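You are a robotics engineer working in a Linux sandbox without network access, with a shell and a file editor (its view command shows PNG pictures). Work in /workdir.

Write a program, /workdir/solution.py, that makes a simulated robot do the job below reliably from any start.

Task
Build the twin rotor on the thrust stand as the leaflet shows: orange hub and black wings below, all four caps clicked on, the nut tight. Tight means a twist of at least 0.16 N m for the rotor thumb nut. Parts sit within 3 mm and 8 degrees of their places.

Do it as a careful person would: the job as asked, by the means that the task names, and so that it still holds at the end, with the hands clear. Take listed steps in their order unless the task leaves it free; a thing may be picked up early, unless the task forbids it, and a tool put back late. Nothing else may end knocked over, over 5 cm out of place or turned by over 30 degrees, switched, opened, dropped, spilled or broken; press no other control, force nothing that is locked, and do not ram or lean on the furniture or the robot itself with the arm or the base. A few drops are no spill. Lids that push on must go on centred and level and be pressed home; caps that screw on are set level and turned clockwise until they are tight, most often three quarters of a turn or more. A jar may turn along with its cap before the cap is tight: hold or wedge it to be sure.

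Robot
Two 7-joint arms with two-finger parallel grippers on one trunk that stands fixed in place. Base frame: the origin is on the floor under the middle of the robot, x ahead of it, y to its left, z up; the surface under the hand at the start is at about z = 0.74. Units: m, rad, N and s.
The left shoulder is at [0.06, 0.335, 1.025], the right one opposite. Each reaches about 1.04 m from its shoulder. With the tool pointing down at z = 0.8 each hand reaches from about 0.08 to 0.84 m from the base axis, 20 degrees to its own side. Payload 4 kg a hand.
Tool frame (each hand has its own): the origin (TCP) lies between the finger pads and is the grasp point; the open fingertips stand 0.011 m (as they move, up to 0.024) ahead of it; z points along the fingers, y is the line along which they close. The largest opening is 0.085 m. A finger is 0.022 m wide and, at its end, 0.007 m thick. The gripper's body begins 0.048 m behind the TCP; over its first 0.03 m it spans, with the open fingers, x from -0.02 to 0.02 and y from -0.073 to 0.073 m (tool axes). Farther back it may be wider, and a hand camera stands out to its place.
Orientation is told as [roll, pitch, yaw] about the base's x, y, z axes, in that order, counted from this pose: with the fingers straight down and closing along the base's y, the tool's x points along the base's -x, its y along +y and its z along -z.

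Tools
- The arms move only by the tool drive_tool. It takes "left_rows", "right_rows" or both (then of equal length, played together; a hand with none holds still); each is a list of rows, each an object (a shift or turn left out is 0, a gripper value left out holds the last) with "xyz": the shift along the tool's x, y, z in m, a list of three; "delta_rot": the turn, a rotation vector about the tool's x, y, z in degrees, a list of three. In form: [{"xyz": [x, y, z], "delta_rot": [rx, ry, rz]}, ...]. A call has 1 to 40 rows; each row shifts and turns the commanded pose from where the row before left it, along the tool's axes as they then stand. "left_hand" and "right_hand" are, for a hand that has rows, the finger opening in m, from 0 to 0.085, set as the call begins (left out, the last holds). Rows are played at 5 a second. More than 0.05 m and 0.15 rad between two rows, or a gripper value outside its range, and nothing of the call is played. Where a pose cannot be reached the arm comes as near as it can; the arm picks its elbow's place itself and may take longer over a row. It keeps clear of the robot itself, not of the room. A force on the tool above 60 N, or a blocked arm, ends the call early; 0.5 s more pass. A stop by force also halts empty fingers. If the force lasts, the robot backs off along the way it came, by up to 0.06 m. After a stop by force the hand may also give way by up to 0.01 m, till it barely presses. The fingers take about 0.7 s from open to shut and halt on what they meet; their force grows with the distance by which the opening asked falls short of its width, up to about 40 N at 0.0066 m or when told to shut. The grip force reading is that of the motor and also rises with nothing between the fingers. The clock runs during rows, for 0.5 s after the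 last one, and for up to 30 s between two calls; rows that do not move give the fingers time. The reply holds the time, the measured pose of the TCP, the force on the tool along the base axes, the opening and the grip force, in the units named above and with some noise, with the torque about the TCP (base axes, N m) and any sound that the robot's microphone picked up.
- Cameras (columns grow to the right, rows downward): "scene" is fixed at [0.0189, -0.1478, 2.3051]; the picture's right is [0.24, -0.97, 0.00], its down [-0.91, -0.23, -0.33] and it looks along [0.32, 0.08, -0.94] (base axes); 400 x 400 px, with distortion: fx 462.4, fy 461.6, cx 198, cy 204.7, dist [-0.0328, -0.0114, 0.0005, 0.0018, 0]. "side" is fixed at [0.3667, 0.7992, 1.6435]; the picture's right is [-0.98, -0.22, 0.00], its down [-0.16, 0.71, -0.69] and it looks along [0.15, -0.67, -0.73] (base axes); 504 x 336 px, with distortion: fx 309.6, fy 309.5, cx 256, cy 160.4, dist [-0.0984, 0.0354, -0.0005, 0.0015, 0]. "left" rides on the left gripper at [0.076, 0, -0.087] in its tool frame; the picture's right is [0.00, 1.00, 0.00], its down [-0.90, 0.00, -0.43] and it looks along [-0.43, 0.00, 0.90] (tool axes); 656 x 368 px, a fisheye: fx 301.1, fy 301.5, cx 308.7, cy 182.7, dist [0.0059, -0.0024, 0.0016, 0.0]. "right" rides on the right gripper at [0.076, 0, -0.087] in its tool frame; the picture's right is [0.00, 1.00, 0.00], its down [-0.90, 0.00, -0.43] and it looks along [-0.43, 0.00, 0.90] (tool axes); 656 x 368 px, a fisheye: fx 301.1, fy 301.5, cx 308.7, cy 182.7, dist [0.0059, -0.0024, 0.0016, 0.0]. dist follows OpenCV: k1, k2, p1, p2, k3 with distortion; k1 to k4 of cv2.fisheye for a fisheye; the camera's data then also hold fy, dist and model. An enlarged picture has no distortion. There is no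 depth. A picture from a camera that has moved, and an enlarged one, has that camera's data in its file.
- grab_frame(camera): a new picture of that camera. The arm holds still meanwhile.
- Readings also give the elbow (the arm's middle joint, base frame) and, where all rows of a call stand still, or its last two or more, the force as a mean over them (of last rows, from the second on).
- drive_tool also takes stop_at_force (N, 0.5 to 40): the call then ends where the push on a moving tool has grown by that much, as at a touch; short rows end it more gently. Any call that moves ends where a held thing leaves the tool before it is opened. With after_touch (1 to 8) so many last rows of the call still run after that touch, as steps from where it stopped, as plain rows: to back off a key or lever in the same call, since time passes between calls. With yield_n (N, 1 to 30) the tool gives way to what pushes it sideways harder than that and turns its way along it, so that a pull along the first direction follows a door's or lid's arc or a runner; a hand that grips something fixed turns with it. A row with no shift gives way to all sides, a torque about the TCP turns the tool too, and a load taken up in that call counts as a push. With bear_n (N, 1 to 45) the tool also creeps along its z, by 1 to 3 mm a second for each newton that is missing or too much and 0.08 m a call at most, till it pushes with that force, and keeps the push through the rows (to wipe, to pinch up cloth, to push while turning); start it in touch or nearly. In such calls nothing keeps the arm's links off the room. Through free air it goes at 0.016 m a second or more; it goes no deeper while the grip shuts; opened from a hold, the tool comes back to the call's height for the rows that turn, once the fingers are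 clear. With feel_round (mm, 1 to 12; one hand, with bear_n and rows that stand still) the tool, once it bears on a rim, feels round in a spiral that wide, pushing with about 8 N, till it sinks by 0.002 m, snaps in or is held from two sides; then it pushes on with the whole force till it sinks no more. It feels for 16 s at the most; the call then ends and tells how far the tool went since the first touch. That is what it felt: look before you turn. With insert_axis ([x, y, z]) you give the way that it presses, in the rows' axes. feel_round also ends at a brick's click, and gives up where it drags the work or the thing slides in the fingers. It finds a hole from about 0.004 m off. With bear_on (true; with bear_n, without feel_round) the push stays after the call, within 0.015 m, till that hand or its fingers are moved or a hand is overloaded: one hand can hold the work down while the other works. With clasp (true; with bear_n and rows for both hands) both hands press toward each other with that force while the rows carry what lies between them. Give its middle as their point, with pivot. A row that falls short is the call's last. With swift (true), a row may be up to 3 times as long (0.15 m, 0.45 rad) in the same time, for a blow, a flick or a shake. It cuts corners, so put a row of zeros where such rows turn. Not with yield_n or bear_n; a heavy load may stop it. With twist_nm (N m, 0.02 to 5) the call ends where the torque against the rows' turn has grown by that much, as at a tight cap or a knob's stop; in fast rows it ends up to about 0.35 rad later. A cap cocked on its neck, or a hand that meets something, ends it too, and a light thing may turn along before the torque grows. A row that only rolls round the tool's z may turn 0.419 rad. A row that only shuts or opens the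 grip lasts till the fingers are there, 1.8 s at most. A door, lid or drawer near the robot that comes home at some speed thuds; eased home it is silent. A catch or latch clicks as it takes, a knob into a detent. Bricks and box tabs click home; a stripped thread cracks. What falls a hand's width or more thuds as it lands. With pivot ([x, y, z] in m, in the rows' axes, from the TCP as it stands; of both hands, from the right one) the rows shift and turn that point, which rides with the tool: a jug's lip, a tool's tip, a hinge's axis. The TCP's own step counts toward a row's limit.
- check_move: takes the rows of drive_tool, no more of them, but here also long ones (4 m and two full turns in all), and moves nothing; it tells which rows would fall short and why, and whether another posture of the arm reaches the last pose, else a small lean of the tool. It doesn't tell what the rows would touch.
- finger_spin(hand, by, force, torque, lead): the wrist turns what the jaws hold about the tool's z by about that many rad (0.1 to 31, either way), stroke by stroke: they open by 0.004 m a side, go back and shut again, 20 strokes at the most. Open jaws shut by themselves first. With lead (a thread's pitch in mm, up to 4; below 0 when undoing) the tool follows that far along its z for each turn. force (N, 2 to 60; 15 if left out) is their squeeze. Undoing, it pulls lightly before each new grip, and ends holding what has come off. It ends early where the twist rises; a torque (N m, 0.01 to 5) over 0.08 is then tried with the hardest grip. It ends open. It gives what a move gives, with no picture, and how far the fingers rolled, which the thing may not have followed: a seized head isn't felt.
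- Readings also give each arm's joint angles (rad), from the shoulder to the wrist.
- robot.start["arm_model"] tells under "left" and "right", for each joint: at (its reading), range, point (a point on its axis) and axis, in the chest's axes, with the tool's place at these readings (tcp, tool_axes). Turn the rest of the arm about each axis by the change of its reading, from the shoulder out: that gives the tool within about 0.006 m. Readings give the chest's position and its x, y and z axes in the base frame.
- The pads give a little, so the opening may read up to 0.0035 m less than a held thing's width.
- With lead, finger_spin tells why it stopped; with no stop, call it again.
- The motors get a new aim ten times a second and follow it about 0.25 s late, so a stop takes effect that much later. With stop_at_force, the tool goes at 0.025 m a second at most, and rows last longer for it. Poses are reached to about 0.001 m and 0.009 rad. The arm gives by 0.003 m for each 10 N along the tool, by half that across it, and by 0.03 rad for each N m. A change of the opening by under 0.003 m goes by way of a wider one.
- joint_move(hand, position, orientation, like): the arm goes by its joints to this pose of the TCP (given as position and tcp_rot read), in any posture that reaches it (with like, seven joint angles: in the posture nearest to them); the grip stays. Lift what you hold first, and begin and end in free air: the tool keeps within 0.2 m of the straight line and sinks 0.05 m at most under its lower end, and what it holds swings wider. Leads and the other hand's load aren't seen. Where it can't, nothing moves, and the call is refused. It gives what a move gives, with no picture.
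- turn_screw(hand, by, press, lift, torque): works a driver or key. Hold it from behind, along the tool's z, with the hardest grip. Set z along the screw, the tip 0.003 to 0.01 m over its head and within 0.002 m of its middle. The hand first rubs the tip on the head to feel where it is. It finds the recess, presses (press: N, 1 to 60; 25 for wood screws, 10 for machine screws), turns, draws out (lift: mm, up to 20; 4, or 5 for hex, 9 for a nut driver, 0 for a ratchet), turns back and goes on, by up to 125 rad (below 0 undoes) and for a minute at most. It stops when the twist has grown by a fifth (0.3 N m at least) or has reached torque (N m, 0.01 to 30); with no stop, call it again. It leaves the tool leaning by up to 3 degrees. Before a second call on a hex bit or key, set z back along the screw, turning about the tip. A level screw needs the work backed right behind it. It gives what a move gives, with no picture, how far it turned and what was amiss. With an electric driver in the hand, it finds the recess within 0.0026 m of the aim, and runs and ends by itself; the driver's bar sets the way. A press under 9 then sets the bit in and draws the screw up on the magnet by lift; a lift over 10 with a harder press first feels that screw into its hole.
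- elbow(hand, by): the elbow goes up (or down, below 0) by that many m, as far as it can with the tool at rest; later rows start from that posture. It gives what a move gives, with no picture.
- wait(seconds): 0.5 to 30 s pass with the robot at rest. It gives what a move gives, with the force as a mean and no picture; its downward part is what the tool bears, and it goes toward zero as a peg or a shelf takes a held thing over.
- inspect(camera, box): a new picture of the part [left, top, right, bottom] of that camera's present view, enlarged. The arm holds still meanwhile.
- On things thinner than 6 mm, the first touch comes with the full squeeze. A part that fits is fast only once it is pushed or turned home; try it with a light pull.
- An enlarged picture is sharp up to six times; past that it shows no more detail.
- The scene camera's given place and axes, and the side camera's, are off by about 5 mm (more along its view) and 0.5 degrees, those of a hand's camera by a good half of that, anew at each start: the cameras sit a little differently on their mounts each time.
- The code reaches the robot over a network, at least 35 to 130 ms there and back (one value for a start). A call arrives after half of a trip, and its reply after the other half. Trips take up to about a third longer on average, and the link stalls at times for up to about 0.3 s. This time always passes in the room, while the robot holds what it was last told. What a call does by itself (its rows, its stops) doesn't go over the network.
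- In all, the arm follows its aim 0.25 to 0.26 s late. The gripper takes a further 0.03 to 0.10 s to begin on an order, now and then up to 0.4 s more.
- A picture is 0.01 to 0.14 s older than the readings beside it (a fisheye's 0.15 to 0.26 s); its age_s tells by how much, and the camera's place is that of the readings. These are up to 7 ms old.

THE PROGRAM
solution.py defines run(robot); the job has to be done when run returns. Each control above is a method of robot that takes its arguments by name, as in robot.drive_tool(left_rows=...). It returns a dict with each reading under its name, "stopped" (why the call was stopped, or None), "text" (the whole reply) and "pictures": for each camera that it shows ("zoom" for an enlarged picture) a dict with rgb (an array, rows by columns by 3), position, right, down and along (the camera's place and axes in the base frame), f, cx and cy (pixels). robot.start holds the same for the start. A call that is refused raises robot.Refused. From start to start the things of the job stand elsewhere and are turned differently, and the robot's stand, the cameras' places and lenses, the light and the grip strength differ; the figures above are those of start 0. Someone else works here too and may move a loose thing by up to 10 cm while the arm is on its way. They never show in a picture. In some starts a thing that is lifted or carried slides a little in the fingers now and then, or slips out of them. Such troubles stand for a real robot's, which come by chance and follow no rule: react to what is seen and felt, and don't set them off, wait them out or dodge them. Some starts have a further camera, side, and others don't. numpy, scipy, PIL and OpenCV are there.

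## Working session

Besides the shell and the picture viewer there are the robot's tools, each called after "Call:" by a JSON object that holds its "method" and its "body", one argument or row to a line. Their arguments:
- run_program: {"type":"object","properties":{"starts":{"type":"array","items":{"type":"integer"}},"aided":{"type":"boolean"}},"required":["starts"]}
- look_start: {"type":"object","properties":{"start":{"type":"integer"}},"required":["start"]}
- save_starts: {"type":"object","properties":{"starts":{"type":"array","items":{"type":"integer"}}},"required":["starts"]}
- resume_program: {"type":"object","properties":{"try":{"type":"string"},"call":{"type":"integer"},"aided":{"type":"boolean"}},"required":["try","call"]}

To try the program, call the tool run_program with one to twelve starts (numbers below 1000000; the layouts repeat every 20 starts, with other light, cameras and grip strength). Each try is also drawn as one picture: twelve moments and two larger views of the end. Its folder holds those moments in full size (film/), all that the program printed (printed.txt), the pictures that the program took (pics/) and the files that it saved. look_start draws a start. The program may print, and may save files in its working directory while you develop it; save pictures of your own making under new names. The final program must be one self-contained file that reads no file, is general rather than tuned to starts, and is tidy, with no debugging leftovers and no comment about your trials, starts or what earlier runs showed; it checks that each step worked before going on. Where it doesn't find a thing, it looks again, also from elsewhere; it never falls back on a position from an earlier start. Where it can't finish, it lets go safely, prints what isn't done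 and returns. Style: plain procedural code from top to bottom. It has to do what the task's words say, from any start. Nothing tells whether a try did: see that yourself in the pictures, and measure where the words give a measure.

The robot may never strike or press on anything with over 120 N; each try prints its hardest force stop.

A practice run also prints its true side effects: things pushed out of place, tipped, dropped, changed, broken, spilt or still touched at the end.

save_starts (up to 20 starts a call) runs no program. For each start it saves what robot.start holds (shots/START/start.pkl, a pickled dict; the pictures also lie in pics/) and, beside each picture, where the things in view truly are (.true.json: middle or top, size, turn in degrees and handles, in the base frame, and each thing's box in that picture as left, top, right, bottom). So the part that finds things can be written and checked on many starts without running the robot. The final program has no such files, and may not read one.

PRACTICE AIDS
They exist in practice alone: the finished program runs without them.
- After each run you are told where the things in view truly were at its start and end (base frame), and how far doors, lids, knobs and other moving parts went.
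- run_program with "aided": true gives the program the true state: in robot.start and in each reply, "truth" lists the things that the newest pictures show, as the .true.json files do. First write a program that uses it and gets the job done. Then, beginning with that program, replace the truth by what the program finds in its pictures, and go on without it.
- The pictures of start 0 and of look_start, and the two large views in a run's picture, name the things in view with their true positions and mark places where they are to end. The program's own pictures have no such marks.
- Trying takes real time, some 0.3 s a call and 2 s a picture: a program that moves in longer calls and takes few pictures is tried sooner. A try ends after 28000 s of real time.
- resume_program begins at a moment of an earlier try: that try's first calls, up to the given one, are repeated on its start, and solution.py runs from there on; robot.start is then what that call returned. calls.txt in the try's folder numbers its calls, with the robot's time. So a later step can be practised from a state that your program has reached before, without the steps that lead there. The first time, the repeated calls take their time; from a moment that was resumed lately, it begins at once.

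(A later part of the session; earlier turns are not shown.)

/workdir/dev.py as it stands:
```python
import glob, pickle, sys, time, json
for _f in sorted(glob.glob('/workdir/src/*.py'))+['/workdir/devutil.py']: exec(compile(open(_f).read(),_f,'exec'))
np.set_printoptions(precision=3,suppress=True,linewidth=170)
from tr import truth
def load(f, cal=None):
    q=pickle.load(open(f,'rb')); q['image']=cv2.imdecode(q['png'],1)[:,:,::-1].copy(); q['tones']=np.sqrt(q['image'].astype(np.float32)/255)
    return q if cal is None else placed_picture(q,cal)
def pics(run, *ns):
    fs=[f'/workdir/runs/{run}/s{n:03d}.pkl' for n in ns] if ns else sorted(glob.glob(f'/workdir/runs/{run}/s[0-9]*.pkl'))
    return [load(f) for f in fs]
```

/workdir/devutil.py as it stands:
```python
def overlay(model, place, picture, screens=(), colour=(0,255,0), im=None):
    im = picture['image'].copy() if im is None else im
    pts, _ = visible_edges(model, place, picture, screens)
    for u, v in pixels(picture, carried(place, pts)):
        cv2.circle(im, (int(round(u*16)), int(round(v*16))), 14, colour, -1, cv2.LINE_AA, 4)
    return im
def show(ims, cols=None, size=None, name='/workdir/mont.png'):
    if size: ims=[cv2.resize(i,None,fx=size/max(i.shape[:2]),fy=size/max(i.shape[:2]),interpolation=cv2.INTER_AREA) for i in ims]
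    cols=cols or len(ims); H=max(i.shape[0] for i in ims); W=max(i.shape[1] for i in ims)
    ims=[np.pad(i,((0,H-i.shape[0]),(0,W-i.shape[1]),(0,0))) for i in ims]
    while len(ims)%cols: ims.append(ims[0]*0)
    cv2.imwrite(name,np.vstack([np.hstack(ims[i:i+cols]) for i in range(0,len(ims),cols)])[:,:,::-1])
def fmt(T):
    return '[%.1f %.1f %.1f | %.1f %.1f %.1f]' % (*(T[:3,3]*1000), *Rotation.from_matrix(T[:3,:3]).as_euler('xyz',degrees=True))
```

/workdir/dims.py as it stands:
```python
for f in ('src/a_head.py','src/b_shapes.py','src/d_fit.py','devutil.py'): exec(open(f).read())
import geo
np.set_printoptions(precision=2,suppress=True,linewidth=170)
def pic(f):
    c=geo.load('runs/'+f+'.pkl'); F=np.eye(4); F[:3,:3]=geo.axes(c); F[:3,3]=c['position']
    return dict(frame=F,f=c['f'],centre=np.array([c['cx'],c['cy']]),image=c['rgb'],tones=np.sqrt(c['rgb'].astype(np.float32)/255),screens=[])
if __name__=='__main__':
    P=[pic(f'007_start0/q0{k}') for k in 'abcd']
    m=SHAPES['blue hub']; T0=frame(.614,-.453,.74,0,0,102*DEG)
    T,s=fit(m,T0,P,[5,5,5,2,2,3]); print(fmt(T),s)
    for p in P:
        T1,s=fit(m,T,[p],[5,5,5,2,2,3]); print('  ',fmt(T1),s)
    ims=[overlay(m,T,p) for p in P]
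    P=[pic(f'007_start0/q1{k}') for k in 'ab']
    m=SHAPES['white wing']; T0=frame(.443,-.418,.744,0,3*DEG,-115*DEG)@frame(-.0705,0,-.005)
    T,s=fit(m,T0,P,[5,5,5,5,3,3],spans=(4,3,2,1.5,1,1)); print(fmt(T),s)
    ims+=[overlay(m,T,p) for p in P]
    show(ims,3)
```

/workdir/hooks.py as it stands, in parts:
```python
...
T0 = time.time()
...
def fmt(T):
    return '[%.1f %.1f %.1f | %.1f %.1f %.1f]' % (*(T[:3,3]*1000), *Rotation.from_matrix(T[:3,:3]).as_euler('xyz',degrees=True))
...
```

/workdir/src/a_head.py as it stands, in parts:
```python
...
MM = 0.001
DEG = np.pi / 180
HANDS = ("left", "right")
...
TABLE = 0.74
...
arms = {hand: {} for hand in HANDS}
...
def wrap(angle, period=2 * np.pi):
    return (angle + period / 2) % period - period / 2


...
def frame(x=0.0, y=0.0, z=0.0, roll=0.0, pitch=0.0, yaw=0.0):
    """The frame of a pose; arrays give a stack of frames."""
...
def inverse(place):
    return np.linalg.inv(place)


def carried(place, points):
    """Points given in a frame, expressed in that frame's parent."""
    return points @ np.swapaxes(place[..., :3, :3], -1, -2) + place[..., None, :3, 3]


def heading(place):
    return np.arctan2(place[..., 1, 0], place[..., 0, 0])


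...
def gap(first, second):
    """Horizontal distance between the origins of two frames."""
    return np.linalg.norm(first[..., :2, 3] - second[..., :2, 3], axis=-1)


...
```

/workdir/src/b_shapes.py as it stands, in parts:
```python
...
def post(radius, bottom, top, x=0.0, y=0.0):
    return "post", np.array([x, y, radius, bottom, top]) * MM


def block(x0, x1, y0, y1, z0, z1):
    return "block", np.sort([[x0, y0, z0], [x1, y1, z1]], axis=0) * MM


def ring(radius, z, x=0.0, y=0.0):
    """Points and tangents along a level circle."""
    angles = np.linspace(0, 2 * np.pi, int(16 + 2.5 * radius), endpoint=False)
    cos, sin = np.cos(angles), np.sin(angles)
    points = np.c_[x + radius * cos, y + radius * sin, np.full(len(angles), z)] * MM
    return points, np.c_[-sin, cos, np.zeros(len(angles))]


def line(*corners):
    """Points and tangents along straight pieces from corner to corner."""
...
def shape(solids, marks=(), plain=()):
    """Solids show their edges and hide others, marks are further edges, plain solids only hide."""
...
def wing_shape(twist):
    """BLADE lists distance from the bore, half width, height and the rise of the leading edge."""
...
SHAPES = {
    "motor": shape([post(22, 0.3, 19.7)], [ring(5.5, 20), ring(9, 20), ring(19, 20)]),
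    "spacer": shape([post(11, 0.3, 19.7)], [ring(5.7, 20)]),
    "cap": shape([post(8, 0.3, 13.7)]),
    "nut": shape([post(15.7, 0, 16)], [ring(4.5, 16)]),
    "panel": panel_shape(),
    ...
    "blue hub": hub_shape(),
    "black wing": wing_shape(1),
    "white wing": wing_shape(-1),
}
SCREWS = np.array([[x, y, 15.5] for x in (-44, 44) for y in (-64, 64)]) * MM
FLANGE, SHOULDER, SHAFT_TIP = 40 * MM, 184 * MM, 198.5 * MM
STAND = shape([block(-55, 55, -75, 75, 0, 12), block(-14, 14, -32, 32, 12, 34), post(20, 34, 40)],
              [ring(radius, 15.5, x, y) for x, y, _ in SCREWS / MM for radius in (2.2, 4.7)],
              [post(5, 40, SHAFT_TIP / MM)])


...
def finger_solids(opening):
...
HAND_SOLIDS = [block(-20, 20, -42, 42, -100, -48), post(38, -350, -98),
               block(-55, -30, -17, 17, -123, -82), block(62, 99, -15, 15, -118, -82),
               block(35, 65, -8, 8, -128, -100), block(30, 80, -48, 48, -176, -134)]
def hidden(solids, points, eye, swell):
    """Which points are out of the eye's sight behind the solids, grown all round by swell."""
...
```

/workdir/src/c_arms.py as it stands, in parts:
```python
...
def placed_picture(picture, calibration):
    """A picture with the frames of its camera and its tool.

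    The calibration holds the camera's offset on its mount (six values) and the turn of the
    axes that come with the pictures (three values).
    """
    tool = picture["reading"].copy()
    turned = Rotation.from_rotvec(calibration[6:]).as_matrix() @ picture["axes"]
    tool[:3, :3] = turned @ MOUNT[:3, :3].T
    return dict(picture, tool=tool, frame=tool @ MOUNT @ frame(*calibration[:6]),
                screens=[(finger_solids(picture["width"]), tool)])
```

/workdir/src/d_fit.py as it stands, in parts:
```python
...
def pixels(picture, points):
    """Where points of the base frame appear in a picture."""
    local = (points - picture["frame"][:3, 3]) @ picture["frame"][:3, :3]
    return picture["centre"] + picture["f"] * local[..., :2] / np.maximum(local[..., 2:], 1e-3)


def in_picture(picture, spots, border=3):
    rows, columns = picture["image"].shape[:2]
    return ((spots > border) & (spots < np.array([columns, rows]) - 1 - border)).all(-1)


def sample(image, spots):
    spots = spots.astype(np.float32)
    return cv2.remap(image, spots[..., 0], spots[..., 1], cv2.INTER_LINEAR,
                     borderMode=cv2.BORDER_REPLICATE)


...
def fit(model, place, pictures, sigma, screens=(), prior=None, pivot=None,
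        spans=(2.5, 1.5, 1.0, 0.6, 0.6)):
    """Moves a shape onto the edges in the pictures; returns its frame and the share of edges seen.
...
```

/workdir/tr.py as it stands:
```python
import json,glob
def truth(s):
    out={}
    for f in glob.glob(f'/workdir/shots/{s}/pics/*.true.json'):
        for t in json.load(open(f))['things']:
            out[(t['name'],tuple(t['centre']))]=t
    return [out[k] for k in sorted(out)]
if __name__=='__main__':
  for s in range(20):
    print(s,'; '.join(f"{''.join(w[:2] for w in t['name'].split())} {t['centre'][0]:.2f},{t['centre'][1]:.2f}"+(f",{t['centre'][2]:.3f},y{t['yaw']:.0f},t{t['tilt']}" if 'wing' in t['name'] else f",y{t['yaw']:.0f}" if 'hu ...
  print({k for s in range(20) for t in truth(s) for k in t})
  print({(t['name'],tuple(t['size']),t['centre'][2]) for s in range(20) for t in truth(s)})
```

View /workdir/mont.png

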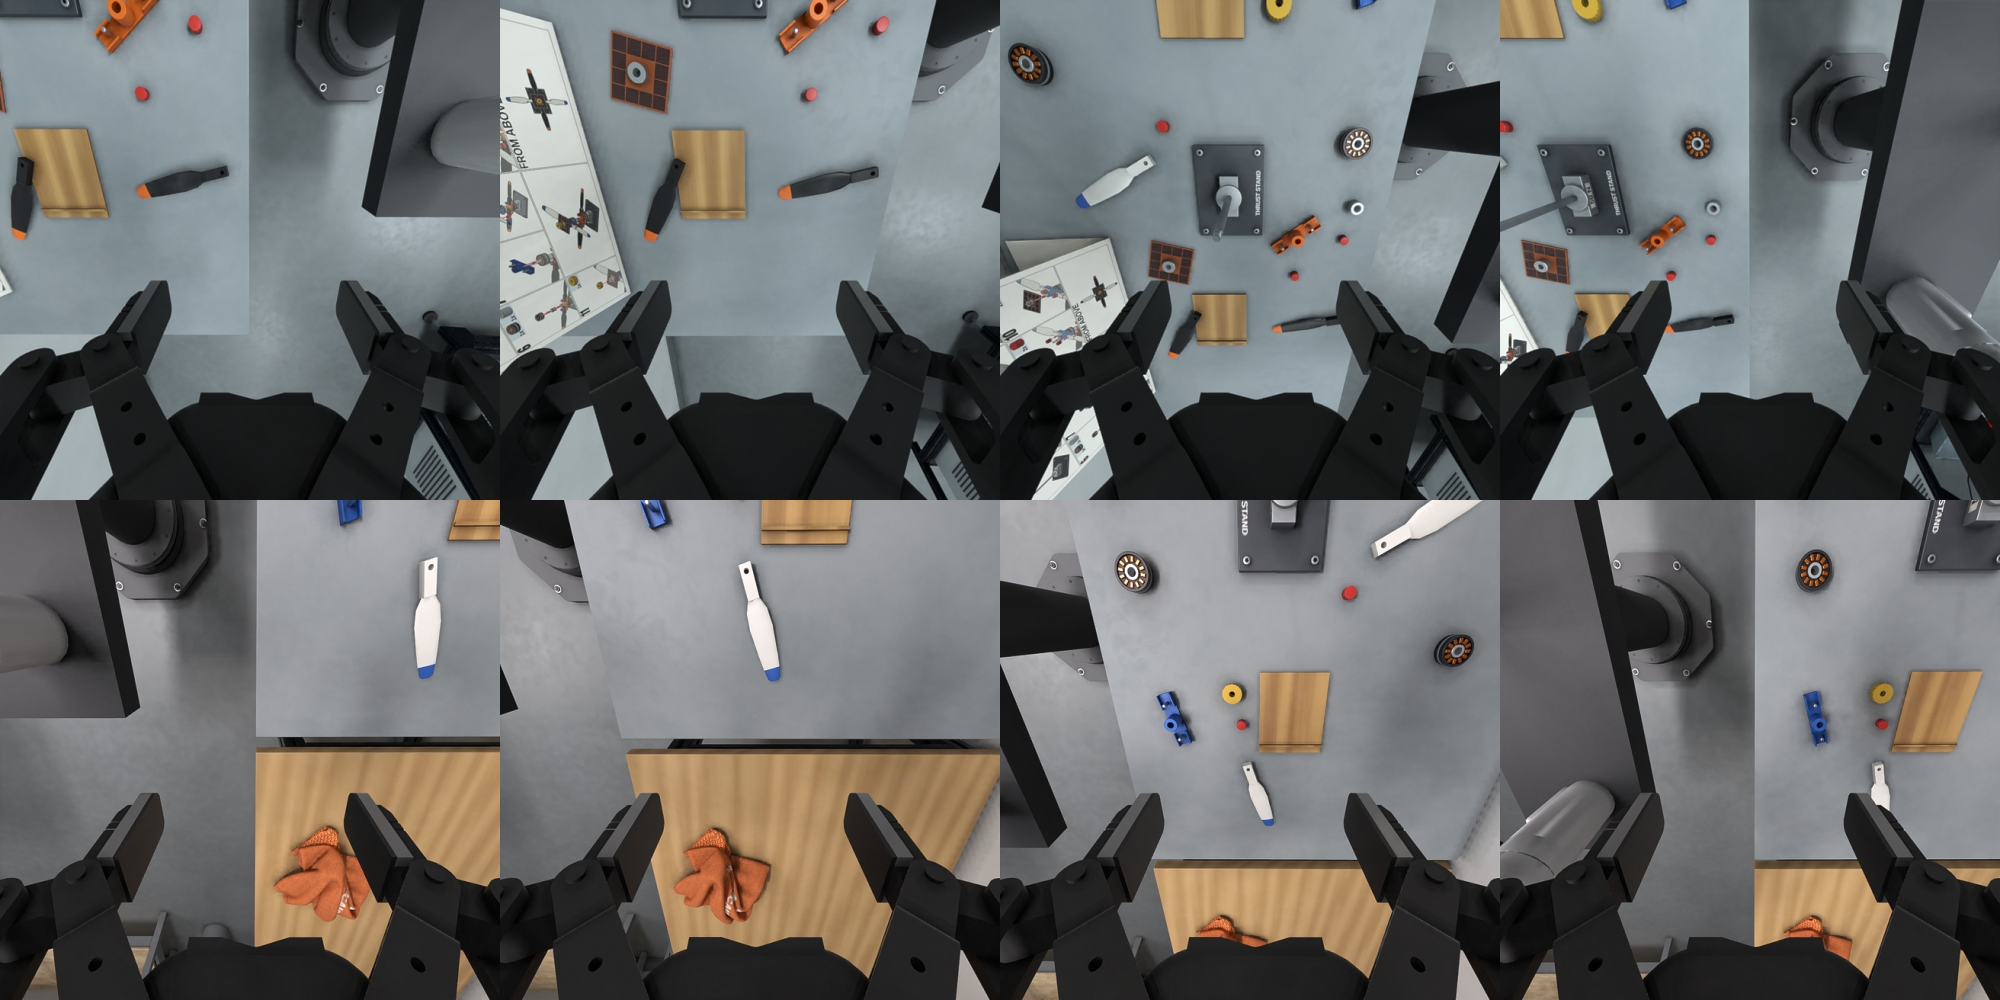

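```bash
cd /workdir; cat >> dev.py <<'EOF'
NAMES={'ring motor':'motor','orange rotor hub':'orange hub','blue rotor hub':'blue hub','black rotor wing':'black wing','white rotor wing':'white wing','spacer sleeve':'spacer','solar panel':'panel','pin cap':'cap','rotor thumb nut':'nut'}
def true_frame(t):
    k=NAMES[t['name']]; T=frame(*t['centre'],0,0,t['yaw']*DEG)
    if 'wing' in k: return T@frame(pitch=(t['tilt']*DEG if t['tilt'] in(3,) else 0))@frame(-.0705,0,-.005)
    return T@frame(z=-t['size'][2]/2)
def true_parts(s): return [(NAMES[t['name']],true_frame(t)) for t in truth(s%20) if t['name'] in NAMES]
STARTS=[0,1,4,6,7,8,9,11,13,14,17,19]
EOF
cat > st.py <<'EOF'
exec(open('dev.py').read())
def circ(r,z): return ring(r,z)[0]
PT={'cap':{'top':circ(3,14)},'nut':{'top':circ(10,16),'hole':circ(1.5,16)},'spacer':{'top':circ(8.3,20),'hole':circ(2,20),'out':circ(24,0)},
'motor':{'hole':circ(2,20),'ring':circ(7.3,20),'coil':circ(14,20),'rim':circ(20.5,19)},
'panel':{'hole':circ(2,16),'ring':circ(8.7,16),'cell':np.array([[x,y,3] for x in(-30,30) for y in (-30,-15,0,15,30)])*MM,'in':np.array([[x,y,3] for x in(-16,16) for y in (-16,16)])*MM},
'orange hub':{'boss':circ(8.3,34),'floor':line((15,0,6),(24,0,6))[0],'end':line((37,0,6),(44,0,6))[0]},
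'blue hub':{'boss':circ(8.3,34),'floor':line((15,0,6),(24,0,6))[0],'end':line((37,0,6),(44,0,6))[0]},
'black wing':{'tip':line((135,0,5),(145,0,5))[0],'blade':line((10,0,8),(120,0,8))[0]},
'white wing':{'tip':line((135,0,5),(145,0,5))[0],'blade':line((10,0,8),(120,0,8))[0]}}
out={}
for s in STARTS:
    P=pics(f'010_start{s}')
    for p in P:
        im=p['image'].astype(np.float32)
        g=im[:360].reshape(-1,3); ok=(g.max(1)<1.35*g.min(1))&(g.min(1)>70); grey=np.median(g[ok],0)
        tp=np.vstack([carried(T,circ(40,0)) for k,T in true_parts(s) if k=='cap'] ); sp=pixels(p,tp); v=in_picture(p,sp)&(sp[:,1]<360)
        if s in(0,7,11) : print(s,p['hand'],grey,np.median(sample(im,sp[v][None])[0],0) if v.any() else None)
        n=im/grey
        for k,T in true_parts(s):
            for name,pts in PT[k].items():
                sp=pixels(p,carried(T,pts))
                if in_picture(p,sp).all() and sp[:,1].max()<360:
                    out.setdefault((k,name),[]).append(cv2.cvtColor(sample(n,sp[None]),cv2.COLOR_RGB2HSV)[0])
        for t in truth(s):
            if t['name']=='wing rest':
                sp=pixels(p,carried(frame(*t['centre']),circ(30,0)))
                if in_picture(p,sp).all() and sp[:,1].max()<360: out.setdefault(('wood',''),[]).append(cv2.cvtColor(sample(n,sp[None]),cv2.COLOR_RGB2HSV)[0])
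for k in sorted(out):
    a=np.vstack(out[k]); a[:,0]=(a[:,0]+60)%360-60
    print(k,len(out[k]),'H',np.percentile(a[:,0],[3,25,50,75,97]).round(),'S',np.percentile(a[:,1],[3,25,50,75,97]).round(2),'V',np.percentile(a[:,2],[3,25,50,75,97]).round(2))
EOF
python st.py
```

```text
0 left [144. 149. 146.] [148.044 153.272 150.862]
0 left [155. 160. 157.] [154.712 159.754 157.334]
0 left [155. 161. 158.] [159.417 165.    162.053]
0 left [135. 140. 137.] [149.681 156.029 153.701]
0 right [125. 127. 124.] [130.812 133.188 130.214]
0 right [132. 134. 131.] [148.672 149.527 146.314]
0 right [135. 138. 135.] [146.906 149.406 146.094]
0 right [121. 123. 120.] [135.5   137.932 135.   ]
7 left [113. 118. 119.] [121.008 124.199 125.125]
7 left [123. 126. 127.] [122.992 125.902 126.332]
7 left [123. 126. 127.] [121.355 125.172 126.562]
7 left [105. 109. 110.] [100.875 104.745 106.062]
7 right [95. 96. 93.] [99.379 99.856 96.306]
7 right [95. 96. 92.] [106.888 107.796 103.291]
7 right [98. 98. 94.] [101.275 101.98   98.114]
7 right [ 98. 100.  97.] [ 99.969 101.027  97.469]
11 left [134. 146. 152.] [148.45  162.141 168.805]
11 left [141. 154. 160.] [152.506 165.645 172.342]
11 left [137. 150. 155.] [139.  151.9 158. ]
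11 left [125. 137. 143.] [140.5   153.441 159.25 ]
11 right [134. 137. 140.] [164.414 165.703 170.227]
11 right [147. 149. 152.] [167.965 165.234 169.581]
11 right [151. 152. 156.] [152.418 152.312 155.801]
11 right [125. 126. 129.] [127.703 125.269 128.   ]
('black wing', 'blade') 54 H [-53. -17.   7. 215. 290.] S [0.01 0.03 0.04 0.05 0.08] V [0.22 0.27 0.32 0.41 0.59]
('black wing', 'tip') 63 H [16. 18. 19. 20. 21.] S [0.55 0.69 0.75 0.79 0.83] V [1.19 1.5  1.58 1.69 1.93]
('blue hub', 'boss') 31 H [219. 220. 221. 222. 227.] S [0.19 0.53 0.62 0.67 0.86] V [0.55 0.95 1.08 1.31 1.68]
('blue hub', 'end') 31 H [219. 220. 222. 224. 252.] S [0.07 0.47 0.59 0.7  0.75] V [0.65 0.84 0.94 1.14 1.52]
('blue hub', 'floor') 31 H [219. 220. 222. 223. 226.] S [0.2  0.51 0.64 0.71 0.84] V [0.43 0.71 0.89 1.04 1.6 ]
('cap', 'top') 128 H [1. 2. 2. 2. 3.] S [0.43 0.57 0.67 0.73 0.78] V [0.97 1.27 1.36 1.46 1.63]
('motor', 'coil') 72 H [ 5. 20. 22. 24. 36.] S [0.06 0.43 0.63 0.72 0.89] V [0.23 0.51 0.74 1.1  1.94]
('motor', 'hole') 72 H [-44.   2.  16. 178. 269.] S [0.01 0.02 0.04 0.12 0.59] V [0.03 0.31 0.45 0.81 1.97]
('motor', 'rim') 70 H [-45.  -1.  18.  32. 280.] S [0.01 0.02 0.05 0.25 0.73] V [0.21 0.38 0.54 0.8  1.16]
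('motor', 'ring') 72 H [-30.   4.  16.  22. 219.] S [0.01 0.03 0.08 0.35 0.75] V [0.29 0.58 0.92 1.34 2.14]
('nut', 'hole') 39 H [30. 37. 39. 40. 41.] S [0.52 0.67 0.77 0.91 1.  ] V [0.17 0.45 0.72 1.32 1.9 ]
('nut', 'top') 36 H [38. 40. 40. 41. 42.] S [0.41 0.62 0.68 0.72 0.74] V [0.72 1.33 1.45 1.7  2.04]
('orange hub', 'boss') 28 H [13. 18. 19. 20. 21.] S [0.33 0.7  0.76 0.83 0.99] V [0.66 1.06 1.33 1.5  1.87]
('orange hub', 'end') 35 H [14. 17. 18. 19. 20.] S [0.37 0.68 0.77 0.81 0.88] V [0.68 0.98 1.14 1.37 1.55]
('orange hub', 'floor') 36 H [15. 17. 18. 19. 20.] S [0.42 0.74 0.79 0.85 0.89] V [0.65 0.91 1.04 1.2  1.59]
('panel', 'cell') 25 H [ 3.  7.  9. 12. 15.] S [0.24 0.28 0.32 0.39 0.49] V [0.34 0.39 0.42 0.46 0.78]
('panel', 'hole') 36 H [-34.  19. 139. 205. 279.] S [0.   0.01 0.02 0.03 0.16] V [0.06 0.34 0.46 0.84 1.26]
('panel', 'in') 29 H [10. 16. 17. 18. 19.] S [0.12 0.54 0.61 0.66 0.69] V [0.44 0.74 0.86 0.93 1.04]
('panel', 'ring') 35 H [-33.   5.  15.  24. 251.] S [0.   0.02 0.02 0.09 0.55] V [0.4  0.79 0.97 1.05 1.37]
('spacer', 'hole') 31 H [-31.  26. 190. 210. 256.] S [0.01 0.02 0.03 0.06 0.47] V [0.04 0.29 0.44 0.67 1.78]
('spacer', 'out') 29 H [-43.  29. 189. 219. 283.] S [0.   0.01 0.01 0.02 0.06] V [0.41 0.87 0.97 1.05 1.15]
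('spacer', 'top') 31 H [-42.  -9.  13. 183. 278.] S [0.   0.01 0.02 0.03 0.07] V [0.4  0.78 1.   1.26 1.89]
('white wing', 'blade') 43 H [22. 26. 27. 30. 34.] S [0.06 0.08 0.08 0.09 0.1 ] V [1.42 1.62 1.7  1.8  2.03]
('white wing', 'tip') 53 H [220. 221. 221. 223. 226.] S [0.39 0.51 0.63 0.66 0.69] V [0.88 1.14 1.23 1.29 1.38]
('wood', '') 18 H [-10.  29.  30.  31.  33.] S [0.04 0.39 0.5  0.53 0.56] V [0.44 1.1  1.25 1.35 1.72]
```

```bash
cd /workdir; cat > w.py <<'EOF'
exec(open('dims.py').read().split("if __name__")[0])
P=[pic(f'007_start0/q1{k}') for k in 'ab']
ims=[]
for tw in (1,-1):
    m=wing_shape(tw); T0=frame(.443,-.418,.744,0,3*DEG,-115*DEG)@frame(-.0705,0,-.005)
    T,s=fit(m,T0,P,[5,5,5,5,3,3],spans=(4,3,2,1.5,1,1)); print(fmt(T),s)
    ims+=[overlay(m,T,p) for p in P]
show(ims,2)
EOF
python w.py
```

```text
[473.7 -354.0 743.2 | 4.0 2.2 -115.5] 0.6453089244851259
[473.6 -354.0 743.1 | 3.2 1.2 -115.2] 0.5568181818181818
```

View /workdir/mont.png

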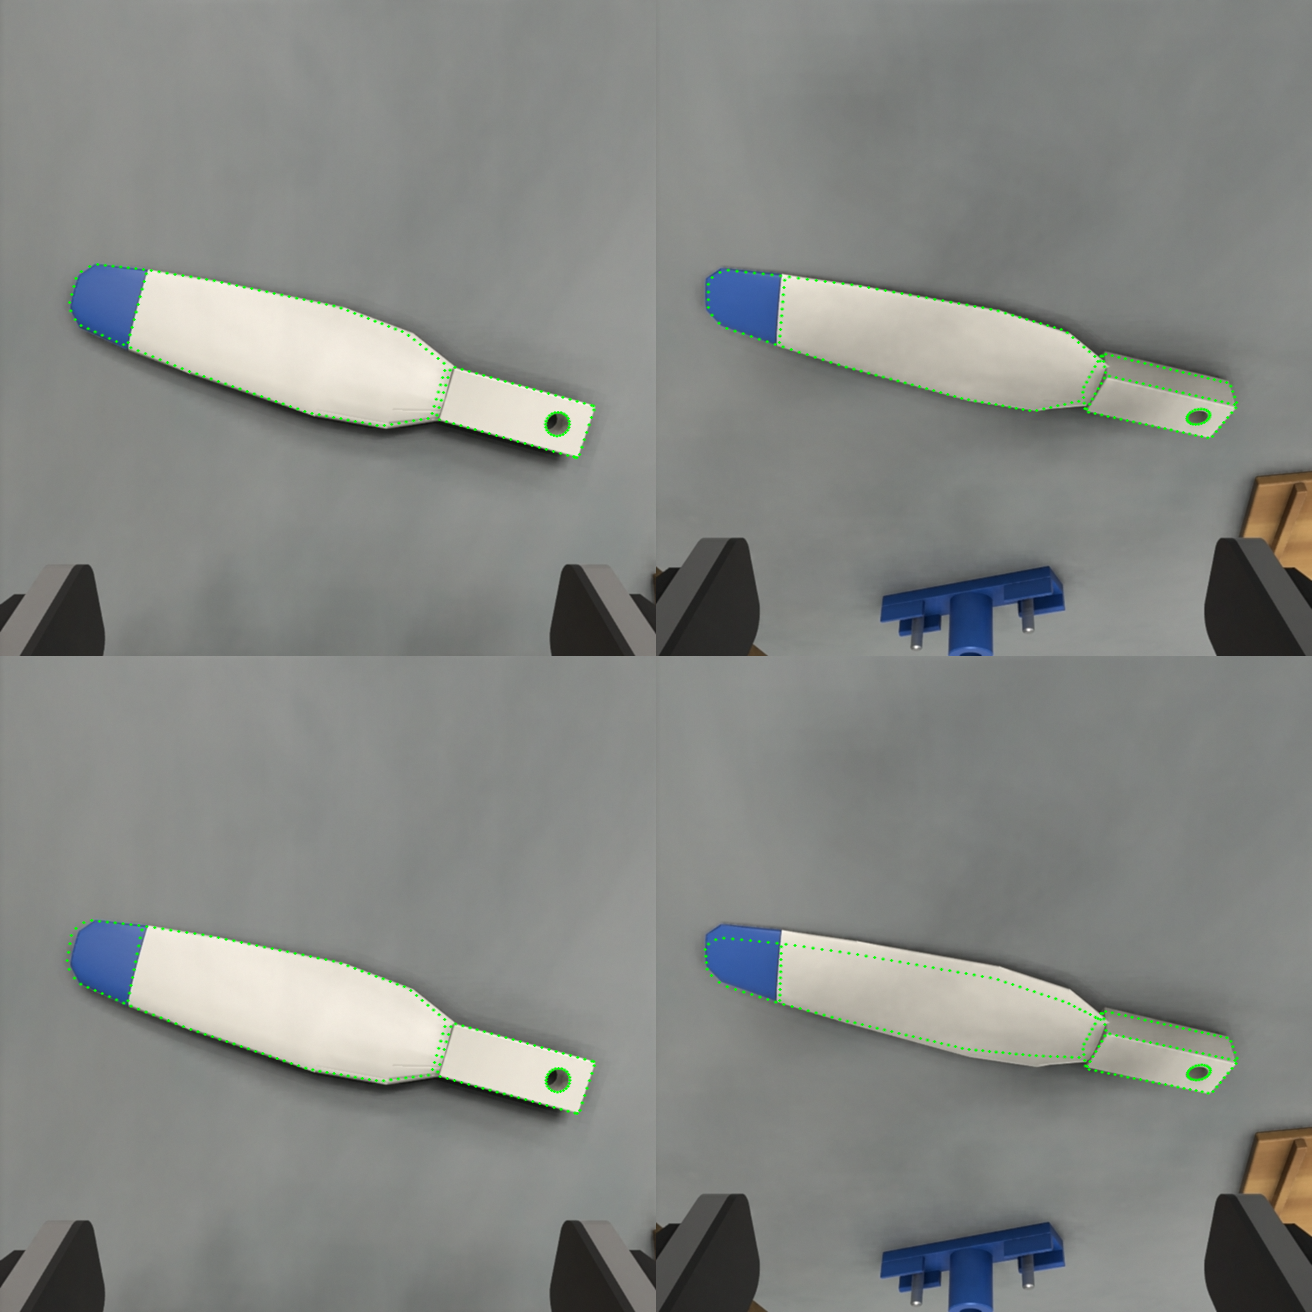

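```bash
cd /workdir; sed -i 's/"black wing": wing_shape(1)/"black wing": wing_shape(-1)/; s/"white wing": wing_shape(-1)/"white wing": wing_shape(1)/' src/b_shapes.py
python - <<'EOF'
import re
s=open('/workdir/src/b_shapes.py').read()
s=s.replace('''STAND = shape([block(-55, 55, -75, 75, 0, 12), block(-14, 14, -32, 32, 12, 34), post(20, 34, 40)],
              [ring(radius, 15.5, x, y) for x, y, _ in SCREWS / MM for radius in (2.2, 4.7)],
              [post(5, 40, SHAFT_TIP / MM)])
''','''SHAPES["stand"] = shape(
    [block(-55, 55, -75, 75, 0, 12), block(-14, 14, -32, 32, 12, 34), post(20, 34, 40)],
    [ring(radius, 15.5, x, y) for x, y, _ in SCREWS / MM for radius in (2.2, 4.7)],
    [post(5, 40, SHAFT_TIP / MM)])
''')
open('/workdir/src/b_shapes.py','w').write(s)
EOF
cat > src/e_find.py <<'EOF'


# ---------------------------------------------------------------- finding things by their colours

def dots(xs, ys, z):
    return np.array([[x, y, z] for x in xs for y in ys]) * MM


def hoop(radius, z):
    return ring(radius, z)[0][::int(2 + radius / 4)]


def hub_looks(colour):
    return [(colour, dots([41], [0], 6)), (colour, hoop(8.3, 34)),
            (colour, dots([-43, -38, -18, 18, 38, 43], [-6, 0, 6], 8)),
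            ("not " + colour, dots([-52, 52], [-5, 5], 3)),
            ("not " + colour, dots([-40, -30, 30, 40], [-20, 20], 6))]


def wing_looks(colour, tip):
    return [(tip, dots([140], [0], 5)), (tip, dots([134, 140, 146], [-4, 4], 5)),
            (colour, dots([55, 75, 95, 115, 124], [-8, 0, 8], 6)),
            (colour, dots([8, 16, 24, 32], [-3, 3], 9)),
            ("not " + tip, dots([135, 145, 156], [-17, 17], 3))]


# What each thing looks like from above: patches of points with their colour.
LOOKS = {
    "stand": [("black", dots([38], [0], 12)), ("black", dots([-50, 50], [-45, -20, 20, 45], 12)),
              ("black", dots([-25, 0, 25], [-69, 69], 12)), ("metal", dots([-7, 7], [-25, 25], 34)),
              ("not black", dots([-64, 64], [-60, -20, 20, 60], 3)),
              ("not black", dots([-40, 0, 40], [-84, 84], 3))],
    "panel": [("shade", dots([0], [0], 16)), ("metal", hoop(8.7, 16)),
              ("brown", dots([-32, -16, 0, 16, 32], [-32, 32], 3)),
              ("brown", dots([-32, 32], [-16, 0, 16], 3)), ("brown", hoop(20, 3))],
    "orange hub": hub_looks("orange"),
    "blue hub": hub_looks("blue"),
    "motor": [("shade", dots([0], [0], 20)), ("coil", hoop(14, 20)), ("not coil", hoop(29, 8)),
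              ("shade", hoop(21, 17)), ("not coil", dots([-3, 3], [-3, 3], 20))],
    "black wing": wing_looks("black", "orange"),
    "white wing": wing_looks("white", "blue"),
    "nut": [("yellow", dots([10], [0], 16)), ("yellow", hoop(12, 16)), ("not yellow", hoop(24, 8))],
    "cap": [("red", dots([0], [0], 14)), ("red", hoop(4.5, 14)), ("not red", hoop(15, 7))],
    "spacer": [("shade", dots([0], [0], 20)), ("shade", hoop(2.5, 20)), ("metal", hoop(8.3, 20)),
               ("not coil", hoop(15, 18)), ("not black", hoop(24, 8)), ("not white", hoop(17, 10))],
}
# The turn after which a thing looks the same again; 0 for round things.
PERIOD = {"stand": np.pi, "panel": np.pi / 2, "orange hub": np.pi, "blue hub": np.pi,
          "black wing": 2 * np.pi, "white wing": 2 * np.pi,
          "motor": 0, "nut": 0, "cap": 0, "spacer": 0}


def table_grey(pictures):
    colours = np.vstack([picture["image"][:340:4, ::4].reshape(-1, 3) for picture in pictures])
    plain = (colours.max(1) < 1.35 * colours.min(1)) & (colours.min(1) > 60)
    return np.percentile(colours[plain], 60, axis=0).astype(np.float32)


def colour_maps(picture):
    """For each colour, how well each pixel has it (0 to 1), in the light of the table's grey."""
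    if "colours" not in picture:
        balanced = picture["image"] / arms[picture["hand"]]["grey"]
        hue, sat, value = cv2.split(cv2.cvtColor(balanced, cv2.COLOR_RGB2HSV))

        def ramp(values, zero, one):
            return np.clip((values - zero) / (one - zero), 0, 1)

        def tint(middle, width):
            return ramp(np.abs(wrap(hue - middle, 360)), width + 3, width)

        vivid, pale = ramp(sat, 0.25, 0.4), ramp(sat, 0.3, 0.15)
        picture["colours"] = {
            "red": tint(0, 7) * vivid * ramp(value, 0.4, 0.7), "yellow": tint(42, 5) * vivid,
            "orange": tint(18, 5) * vivid, "blue": tint(222, 12) * vivid,
            "brown": tint(13, 11) * ramp(sat, 0.08, 0.2),
            "coil": cv2.dilate(tint(23, 12) * ramp(sat, 0.15, 0.3), np.ones((3, 3))),
            "black": ramp(value, 0.85, 0.6) * pale, "white": ramp(value, 1.1, 1.35) * pale,
            "shade": ramp(value, 1.0, 0.65), "metal": ramp(value, 0.45, 0.75) * pale}
    return picture["colours"]


def colour_at(picture, colour, points):
    spots = pixels(picture, points)
    columns, rows = np.moveaxis(np.clip(spots + 0.5, 0, len(picture["image"]) - 1).astype(int), -1, 0)
    values = colour_maps(picture)[colour.removeprefix("not ")][rows, columns]
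    return (1 - values if colour.startswith("not ") else values) * in_picture(picture, spots)


def colour_score(kind, picture, places):
    score = 1.0
    for colour, points in LOOKS[kind][1:]:
        score = score * colour_at(picture, colour, carried(places, points)).mean(-1)
    return score


def in_sight(picture, points, screens):
    seen = in_picture(picture, pixels(picture, points))
    for solids, where in list(screens) + picture["screens"]:
        back = inverse(where)
        eye = carried(back, picture["frame"][None, :3, 3])[0]
        seen[seen] = ~hidden(solids, carried(back, points[seen]), eye, 0)
    return seen


def colour_guesses(kind, picture, area, screens):
    """Scores and frames where the colours of a picture suggest the thing, within an area."""
    step = (5 if kind == "stand" else 2) * MM
    colour, (anchor,) = LOOKS[kind][0]
    xs, ys = np.meshgrid(np.arange(*area[0], step), np.arange(*area[1], step))
    seeds = np.c_[xs.ravel(), ys.ravel(), np.full(xs.size, TABLE + anchor[2])]
    seeds = seeds[colour_at(picture, colour, seeds) > 0.5]
    seeds = seeds[in_sight(picture, seeds, screens)]
    if kind == "panel":
        seeds = seeds[colour_at(picture, "brown", seeds[:, None] + hoop(25, -13)).mean(1) > 0.5]
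    if not len(seeds):
        return []
    best, yaws = np.zeros(len(seeds)), np.zeros(len(seeds))
    places = np.tile(np.eye(4), (len(seeds), 1, 1))
    for yaw in np.arange(0, PERIOD[kind], 5 * DEG) if PERIOD[kind] else [0.0]:
        places[:] = frame(yaw=yaw)
        places[:, :3, 3] = seeds - places[0, :3, :3] @ anchor
        score = colour_score(kind, picture, places)
        yaws[score > best] = yaw
        best = np.maximum(best, score)
    guesses = []
    while best.max() > 0.12 and len(guesses) < 8:
        index = best.argmax()
        guesses.append((best[index], frame(*seeds[index], yaw=yaws[index]) @ frame(*-anchor)))
        best[np.linalg.norm(seeds - seeds[index], axis=1) < 0.015] = 0
    return guesses


def looseness(kind):
    """How far (mm, degrees) a thing on the table may be from a first guess at it."""
    if "wing" in kind:
        return [5, 5, 5, 8, 5, 5]
    return [5, 5, 0.5, 0, 0, 5 if PERIOD[kind] else 0]


def middle(kind, place):
    return place @ frame(0.07 if "wing" in kind else 0.0)


def find(kind, pictures, area, screens=()):
    """The frames of all things of a kind that the pictures show on the table, the surest first."""
    guesses = [guess for picture in pictures
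               for guess in colour_guesses(kind, picture, area, screens)]
    found, tried = [], []
    for _, guess in sorted(guesses, key=lambda guess: -guess[0]):
        if any(gap(middle(kind, guess), middle(kind, other)) < 0.012 for other in tried):
            continue
        probes = carried(guess, np.vstack([points for _, points in LOOKS[kind]]))
        views = [picture for picture in pictures if in_sight(picture, probes, screens).mean() > 0.8]
        place, share = fit(SHAPES[kind], guess, views, looseness(kind), screens,
                           spans=(5, 4, 3, 2, 1.5, 1))
        tried += [guess, place]
        if share:
            colours = np.mean([colour_score(kind, picture, place) ** 0.5 for picture in views])
            found.append((share * colours, place, share, len(views)))
    return sorted(found, key=lambda thing: -thing[0])
EOF
python - <<'EOF'
s=open('/workdir/src/c_arms.py').read()
s=s.replace('screens=[(finger_solids(picture["width"]), tool)])','screens=[(finger_solids(picture["width"]) + HAND_SOLIDS[:1], tool)])')
open('/workdir/src/c_arms.py','w').write(s)
EOF
cat > det.py <<'EOF'
exec(open('dev.py').read())
import sys
kinds=sys.argv[1].split(',') if len(sys.argv)>1 else list(LOOKS)
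for s in STARTS:
    P=[placed_picture(p,np.zeros(9)) for p in pics(f'010_start{s}')]
    for h in HANDS: arms[h]['grey']=table_grey([p for p in P if p['hand']==h])
    t=time.time(); st=find('stand',P,[(0.3,0.85),(-0.3,0.3)])
    S=st[0][1]; print(s,'stand',fmt(S),[round(x[0],2) for x in st],round(time.time()-t,1))
    area=[(S[0,3]-.28,S[0,3]+.42),(S[1,3]-.62,S[1,3]+.62)]
    for k in kinds:
        if k=='stand': continue
        t=time.time(); F=find(k,P,area,[(SHAPES['stand']['solids'],S)]); tr=[T for n,T in true_parts(s) if n==k]
        good=[];bad=[]
        for sc,T,sh,nv in F:
            d=[np.linalg.norm((middle(k,T)-middle(k,U))[:2,3]) for U in tr]
            if min(d)<0.012: good.append('%.2f(%.2f,%d) d%.0f'%(sc,sh,nv,min(d)*1000)+(' y%.0f'%(wrap(heading(T)-heading(tr[np.argmin(d)]),PERIOD[k])/DEG) if PERIOD[k] else ''))
            else: bad.append('%.2f(%.2f,%d)@%.2f,%.2f'%(sc,sh,nv,*T[:2,3]))
        print('   ',k,'MISS' if len(good)<len(tr) else '',good,'BAD' if bad else '',*bad[:2],'%.1fs'%(time.time()-t))
EOF
python det.py 2>&1 | head -64
```

```text
0 stand [556.9 18.7 740.6 | -0.0 -0.0 -0.1] [np.float64(0.41), np.float64(0.12), np.float64(0.1), np.float64(0.09), np.float64(0.08), np.float64(0.07), np.float64(0.05), np.float64(0.05), np.float64(0.05), np.float64(0.03)] 4.9
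    panel  ['0.58(0.63,2) d4 y-0', '0.10(0.22,2) d10 y35', '0.09(0.22,2) d11 y21'] BAD 0.10(0.29,2)@0.77,0.01 0.06(0.40,2)@0.78,-0.01 2.0s
    orange hub  ['0.55(0.61,4) d3 y-2'] BAD 0.17(0.33,2)@0.75,-0.02 0.16(0.30,2)@0.76,0.02 5.3s
    blue hub  ['0.73(0.77,3) d1 y0'] BAD 0.16(0.37,3)@0.62,-0.48 0.13(0.37,1)@0.91,0.43 2.5s
    motor  ['0.77(0.77,2) d3', '0.49(0.62,4) d4'] BAD 0.17(0.45,2)@0.50,0.10 0.14(0.37,1)@0.93,0.22 6.2s
    black wing  ['0.72(0.73,4) d3 y-0', '0.63(0.65,4) d5 y1', '0.48(0.56,4) d5 y2'] BAD 0.04(0.25,3)@0.25,-0.08 0.03(0.24,4)@0.52,-0.02 5.8s
    white wing  ['0.93(0.93,2) d0 y-0', '0.88(0.89,4) d2 y-0'] BAD 0.18(0.26,1)@0.96,0.31 0.14(0.18,1)@0.97,0.30 2.7s
    nut  ['0.64(0.64,2) d4', '0.20(0.29,3) d11'] BAD 0.19(0.30,1)@0.85,0.48 0.13(0.23,3)@0.64,0.02 2.7s
    cap  ['0.97(0.98,2) d2', '0.87(0.87,2) d2', '0.77(0.78,3) d3', '0.59(0.59,4) d1'] BAD 0.18(0.61,2)@0.93,0.33 0.15(0.47,2)@0.92,0.23 1.5s
    spacer  ['0.44(0.57,4) d4'] BAD 0.30(0.34,1)@0.97,-0.33 0.28(0.41,3)@0.64,-0.48 7.0s
1 stand [452.7 20.9 739.3 | 0.0 0.0 0.2] [np.float64(0.28), np.float64(0.12), np.float64(0.07), np.float64(0.06), np.float64(0.04), np.float64(0.02), np.float64(0.01), np.float64(0.0), np.float64(0.0)] 4.2
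    panel  ['0.71(0.72,2) d2 y-1', '0.11(0.26,4) d8 y10'] BAD 0.09(0.26,2)@0.65,-0.12 0.08(0.24,2)@0.64,-0.11 2.3s
    orange hub  ['0.68(0.69,3) d4 y0'] BAD 0.18(0.36,2)@0.63,-0.11 0.17(0.31,4)@0.64,-0.08 7.2s
    blue hub  ['0.68(0.75,4) d2 y0', '0.19(0.37,4) d12 y19'] BAD 0.13(0.39,4)@0.49,-0.42 0.08(0.28,4)@0.48,-0.42 3.6s
    motor  ['0.53(0.55,4) d0', '0.24(0.79,4) d2'] BAD 0.23(0.45,1)@0.87,0.19 0.12(0.36,4)@0.53,0.01 8.1s
    black wing  ['0.77(0.79,3) d3 y0', '0.71(0.73,4) d4 y0', '0.63(0.65,4) d3 y-0'] BAD 0.13(0.42,1)@0.95,0.39 0.05(0.26,3)@0.47,-0.38 7.9s
    white wing  ['0.89(0.89,2) d2 y1', '0.87(0.87,4) d2 y-1'] BAD 0.12(0.27,2)@0.78,0.25 0.08(0.27,2)@0.71,0.35 3.9s
    nut  ['0.68(0.68,2) d4'] BAD 0.18(0.27,2)@0.58,0.12 0.12(0.41,2)@0.71,-0.60 2.7s
    cap  ['0.96(0.96,2) d1', '0.92(0.97,4) d1', '0.86(0.86,2) d4', '0.63(0.69,4) d5'] BAD 0.62(0.62,1)@0.82,0.12 0.29(0.44,1)@0.81,0.11 1.7s
    spacer  ['0.71(0.71,2) d4'] BAD 0.25(0.50,4)@0.51,-0.43 0.23(0.44,4)@0.46,0.53 7.3s
4 stand [603.6 -30.5 739.6 | -0.0 -0.0 178.3] [np.float64(0.45), np.float64(0.11), np.float64(0.1), np.float64(0.1), np.float64(0.09), np.float64(0.07), np.float64(0.06), np.float64(0.01)] 3.9
    panel  ['0.58(0.68,4) d3 y-1', '0.10(0.28,2) d11 y-24', '0.08(0.25,4) d10 y-25'] BAD 0.09(0.26,2)@0.56,0.11 0.07(0.23,4)@0.56,0.09 2.0s
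    orange hub  ['0.78(0.78,3) d3 y-0'] BAD 0.19(0.42,3)@0.44,0.35 0.17(0.40,3)@0.46,0.36 5.1s
    blue hub  ['0.59(0.65,3) d2 y1'] BAD 0.12(0.36,3)@0.72,-0.24 0.12(0.38,1)@0.94,0.39 1.8s
    motor  ['0.70(0.71,2) d3', '0.66(0.72,4) d2'] BAD 0.23(0.44,1)@0.85,0.33 0.20(0.42,1)@0.99,0.17 4.0s
    black wing  ['0.84(0.84,2) d3 y0', '0.76(0.76,2) d1 y1', '0.63(0.64,3) d4 y-2'] BAD 0.02(0.13,3)@0.28,0.28 0.01(0.14,3)@0.28,0.34 4.4s
    white wing  ['0.95(0.95,3) d1 y0', '0.92(0.95,2) d1 y-0'] BAD 0.13(0.24,1)@0.85,0.48 0.07(0.16,2)@0.87,0.30 2.1s
    nut  ['0.67(0.67,2) d3'] BAD 0.31(0.43,2)@0.73,-0.16 0.26(0.42,2)@0.73,-0.15 0.7s
    cap  ['0.89(0.90,4) d3', '0.87(0.87,4) d0', '0.79(0.81,3) d4', '0.59(0.64,4) d3'] BAD 0.43(0.66,1)@0.99,0.27 0.40(0.78,1)@0.97,0.29 1.1s
    spacer  ['0.86(0.86,2) d3'] BAD 0.34(0.38,1)@1.01,-0.29 0.31(0.36,1)@1.01,-0.59 5.0s
6 stand [557.4 -26.0 739.0 | 0.0 0.0 0.2] [np.float64(0.53), np.float64(0.09), np.float64(0.09), np.float64(0.08), np.float64(0.07), np.float64(0.05), np.float64(0.04), np.float64(0.02)] 3.0
    panel  ['0.36(0.53,2) d4 y1'] BAD 0.08(0.23,2)@0.84,-0.10 0.08(0.25,2)@0.82,-0.09 1.4s
    orange hub  ['0.84(0.86,2) d4 y1'] BAD 0.27(0.53,2)@0.42,0.11 0.24(0.44,2)@0.39,0.12 3.3s
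    blue hub  ['0.76(0.79,3) d3 y1'] BAD 0.16(0.41,3)@0.36,-0.41 0.11(0.31,1)@0.86,0.39 2.2s
    motor  ['0.81(0.84,4) d4', '0.74(0.76,2) d4'] BAD 0.31(0.52,1)@0.96,0.24 0.14(0.42,1)@0.87,0.55 4.9s
    black wing  ['0.89(0.89,3) d4 y-0', '0.86(0.86,2) d5 y-0', '0.70(0.70,3) d8 y0'] BAD 0.08(0.32,2)@0.48,-0.15 0.06(0.30,4)@0.51,-0.19 3.8s
    white wing  ['0.94(0.94,2) d5 y0', '0.59(0.77,3) d4 y1'] BAD 0.15(0.34,1)@0.74,0.54 0.11(0.33,2)@0.74,0.40 2.9s
    nut  ['0.64(0.65,4) d4', '0.11(0.19,4) d11'] BAD 0.14(0.22,4)@0.39,-0.01 0.13(0.42,1)@0.79,-0.65 1.9s
    cap  ['0.98(0.98,2) d5', '0.97(0.97,4) d4', '0.90(0.90,2) d5', '0.70(0.71,4) d4'] BAD 0.27(0.57,2)@0.92,0.31 0.26(0.56,2)@0.86,0.19 1.7s
    spacer  ['0.84(0.88,2) d4'] BAD 0.58(0.71,1)@0.95,0.18 0.43(0.64,1)@0.86,0.51 5.3s
7 stand [455.6 17.7 740.1 | -0.0 -0.0 0.0] [np.float64(0.25), np.float64(0.11), np.float64(0.08), np.float64(0.07), np.float64(0.05), np.float64(0.05), np.float64(0.04), np.float64(0.04), np.float64(0.03), np.float64(0.03), np.float64(0.03), np.float64(0.02), np.float64(0.02), np.float64(0.02), np.float64(0.0)] 4.4
    panel  ['0.36(0.48,4) d4 y0', '0.11(0.25,4) d11 y-19', '0.09(0.24,4) d9 y-28'] BAD 0.10(0.27,4)@0.67,-0.02 0.07(0.35,4)@0.67,-0.04 2.8s
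    orange hub  ['0.66(0.72,4) d4 y-0'] BAD 0.19(0.43,4)@0.58,0.25 0.18(0.39,4)@0.63,0.26 5.7s
    blue hub  ['0.70(0.76,2) d2 y1'] BAD 0.20(0.38,2)@0.72,-0.17 0.10(0.41,2)@0.76,-0.18 1.6s
    motor  ['0.78(0.81,2) d2', '0.20(0.67,4) d2'] BAD 0.12(0.38,4)@0.70,0.34 0.12(0.33,2)@0.42,0.16 6.0s
    black wing  ['0.71(0.72,3) d2 y-1', '0.48(0.49,4) d2 y-3'] BAD 0.12(0.44,1)@0.98,0.61 0.09(0.38,4)@0.70,0.38 5.3s
    white wing  ['0.92(0.92,2) d3 y-1', '0.90(0.90,3) d2 y1'] BAD 0.16(0.30,1)@0.82,0.51 0.14(0.32,2)@0.82,0.26 3.1s
    nut  ['0.49(0.54,4) d4', '0.13(0.23,4) d9'] BAD 0.10(0.40,2)@0.52,-0.60 0.09(0.16,4)@0.61,0.07 2.7s
    cap  ['0.99(0.99,2) d2', '0.90(0.90,2) d3', '0.71(0.71,4) d3', '0.69(0.69,4) d3'] BAD 0.12(0.42,3)@0.83,0.28 0.11(0.47,2)@0.86,0.41 1.6s
    spacer  ['0.76(0.87,2) d1'] BAD 0.23(0.29,1)@0.87,-0.57 0.23(0.40,4)@0.50,-0.05 5.8s
8 stand [608.0 -80.0 739.5 | 0.0 0.0 0.2] [np.float64(0.53), np.float64(0.11), np.float64(0.11), np.float64(0.09), np.float64(0.06), np.float64(0.06), np.float64(0.05), np.float64(0.05), np.float64(0.05), np.float64(0.04), np.float64(0.04), np.float64(0.04), np.float64(0.03), np.float64(0.03), np.float64(0.02), np.float64(0.0)] 4.3
    panel  ['0.88(0.91,1) d3 y1', '0.10(0.28,1) d10 y21'] BAD 0.09(0.27,1)@0.88,-0.17 0.09(0.23,1)@0.88,-0.18 1.2s
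    orange hub  ['0.65(0.75,3) d4 y0', '0.24(0.47,3) d10 y-4', '0.08(0.24,3) d12 y-59'] BAD 0.23(0.42,3)@0.69,0.38 0.23(0.35,1)@0.85,-0.15 4.1s
    blue hub  ['0.79(0.81,2) d3 y0'] BAD 0.18(0.39,1)@0.93,0.36 0.14(0.31,2)@0.66,-0.20 2.1s
    motor  ['0.64(0.68,4) d4', '0.47(0.66,4) d4'] BAD 0.22(0.53,1)@0.94,0.14 0.19(0.46,1)@0.96,0.14 4.2s
    black wing  ['0.73(0.76,4) d3 y-0', '0.70(0.75,2) d5 y1'] BAD 0.07(0.38,2)@0.77,0.44 0.04(0.12,1)@0.91,-0.03 3.5s
    white wing  ['0.90(0.90,2) d3 y1', '0.80(0.96,2) d4 y-1'] BAD 0.18(0.27,1)@0.80,0.37 0.14(0.31,2)@0.88,0.24 2.1s
    nut  ['0.64(0.64,2) d3', '0.16(0.26,2) d12'] BAD 0.23(0.44,1)@0.82,0.44 0.20(0.44,1)@0.86,0.31 1.1s
    cap  ['0.94(0.95,4) d4', '0.93(0.93,4) d3', '0.72(0.72,4) d3', '0.68(0.68,4) d3', '0.05(0.16,4) d12'] BAD 0.39(0.73,1)@0.95,0.13 0.31(0.70,1)@0.92,0.14 1.2s
    spacer  ['0.51(0.65,4) d3'] BAD 0.43(0.57,1)@0.96,0.24 0.37(0.48,1)@0.90,0.17 5.0s
9 stand [555.7 73.1 739.0 | -0.0 0.0 0.3] [np.float64(0.45), np.float64(0.14), np.float64(0.1), np.float64(0.09), np.float64(0.08), np.float64(0.07), np.float64(0.05), np.float64(0.05), np.float64(0.04), np.float64(0.04), np.float64(0.03), np.float64(0.03), np.float64(0.02), np.float64(0.02)] 3.5
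    panel  ['0.40(0.59,3) d3 y-0'] BAD 0.09(0.28,2)@0.77,0.10 0.09(0.27,2)@0.76,0.10 1.7s
    orange hub  ['0.74(0.80,3) d3 y-0'] BAD 0.21(0.39,1)@0.77,0.11 0.18(0.41,3)@0.42,0.42 4.6s
    blue hub  ['0.44(0.52,4) d4 y-3'] BAD 0.16(0.32,4)@0.53,-0.06 0.15(0.38,1)@0.89,0.51 2.4s
```

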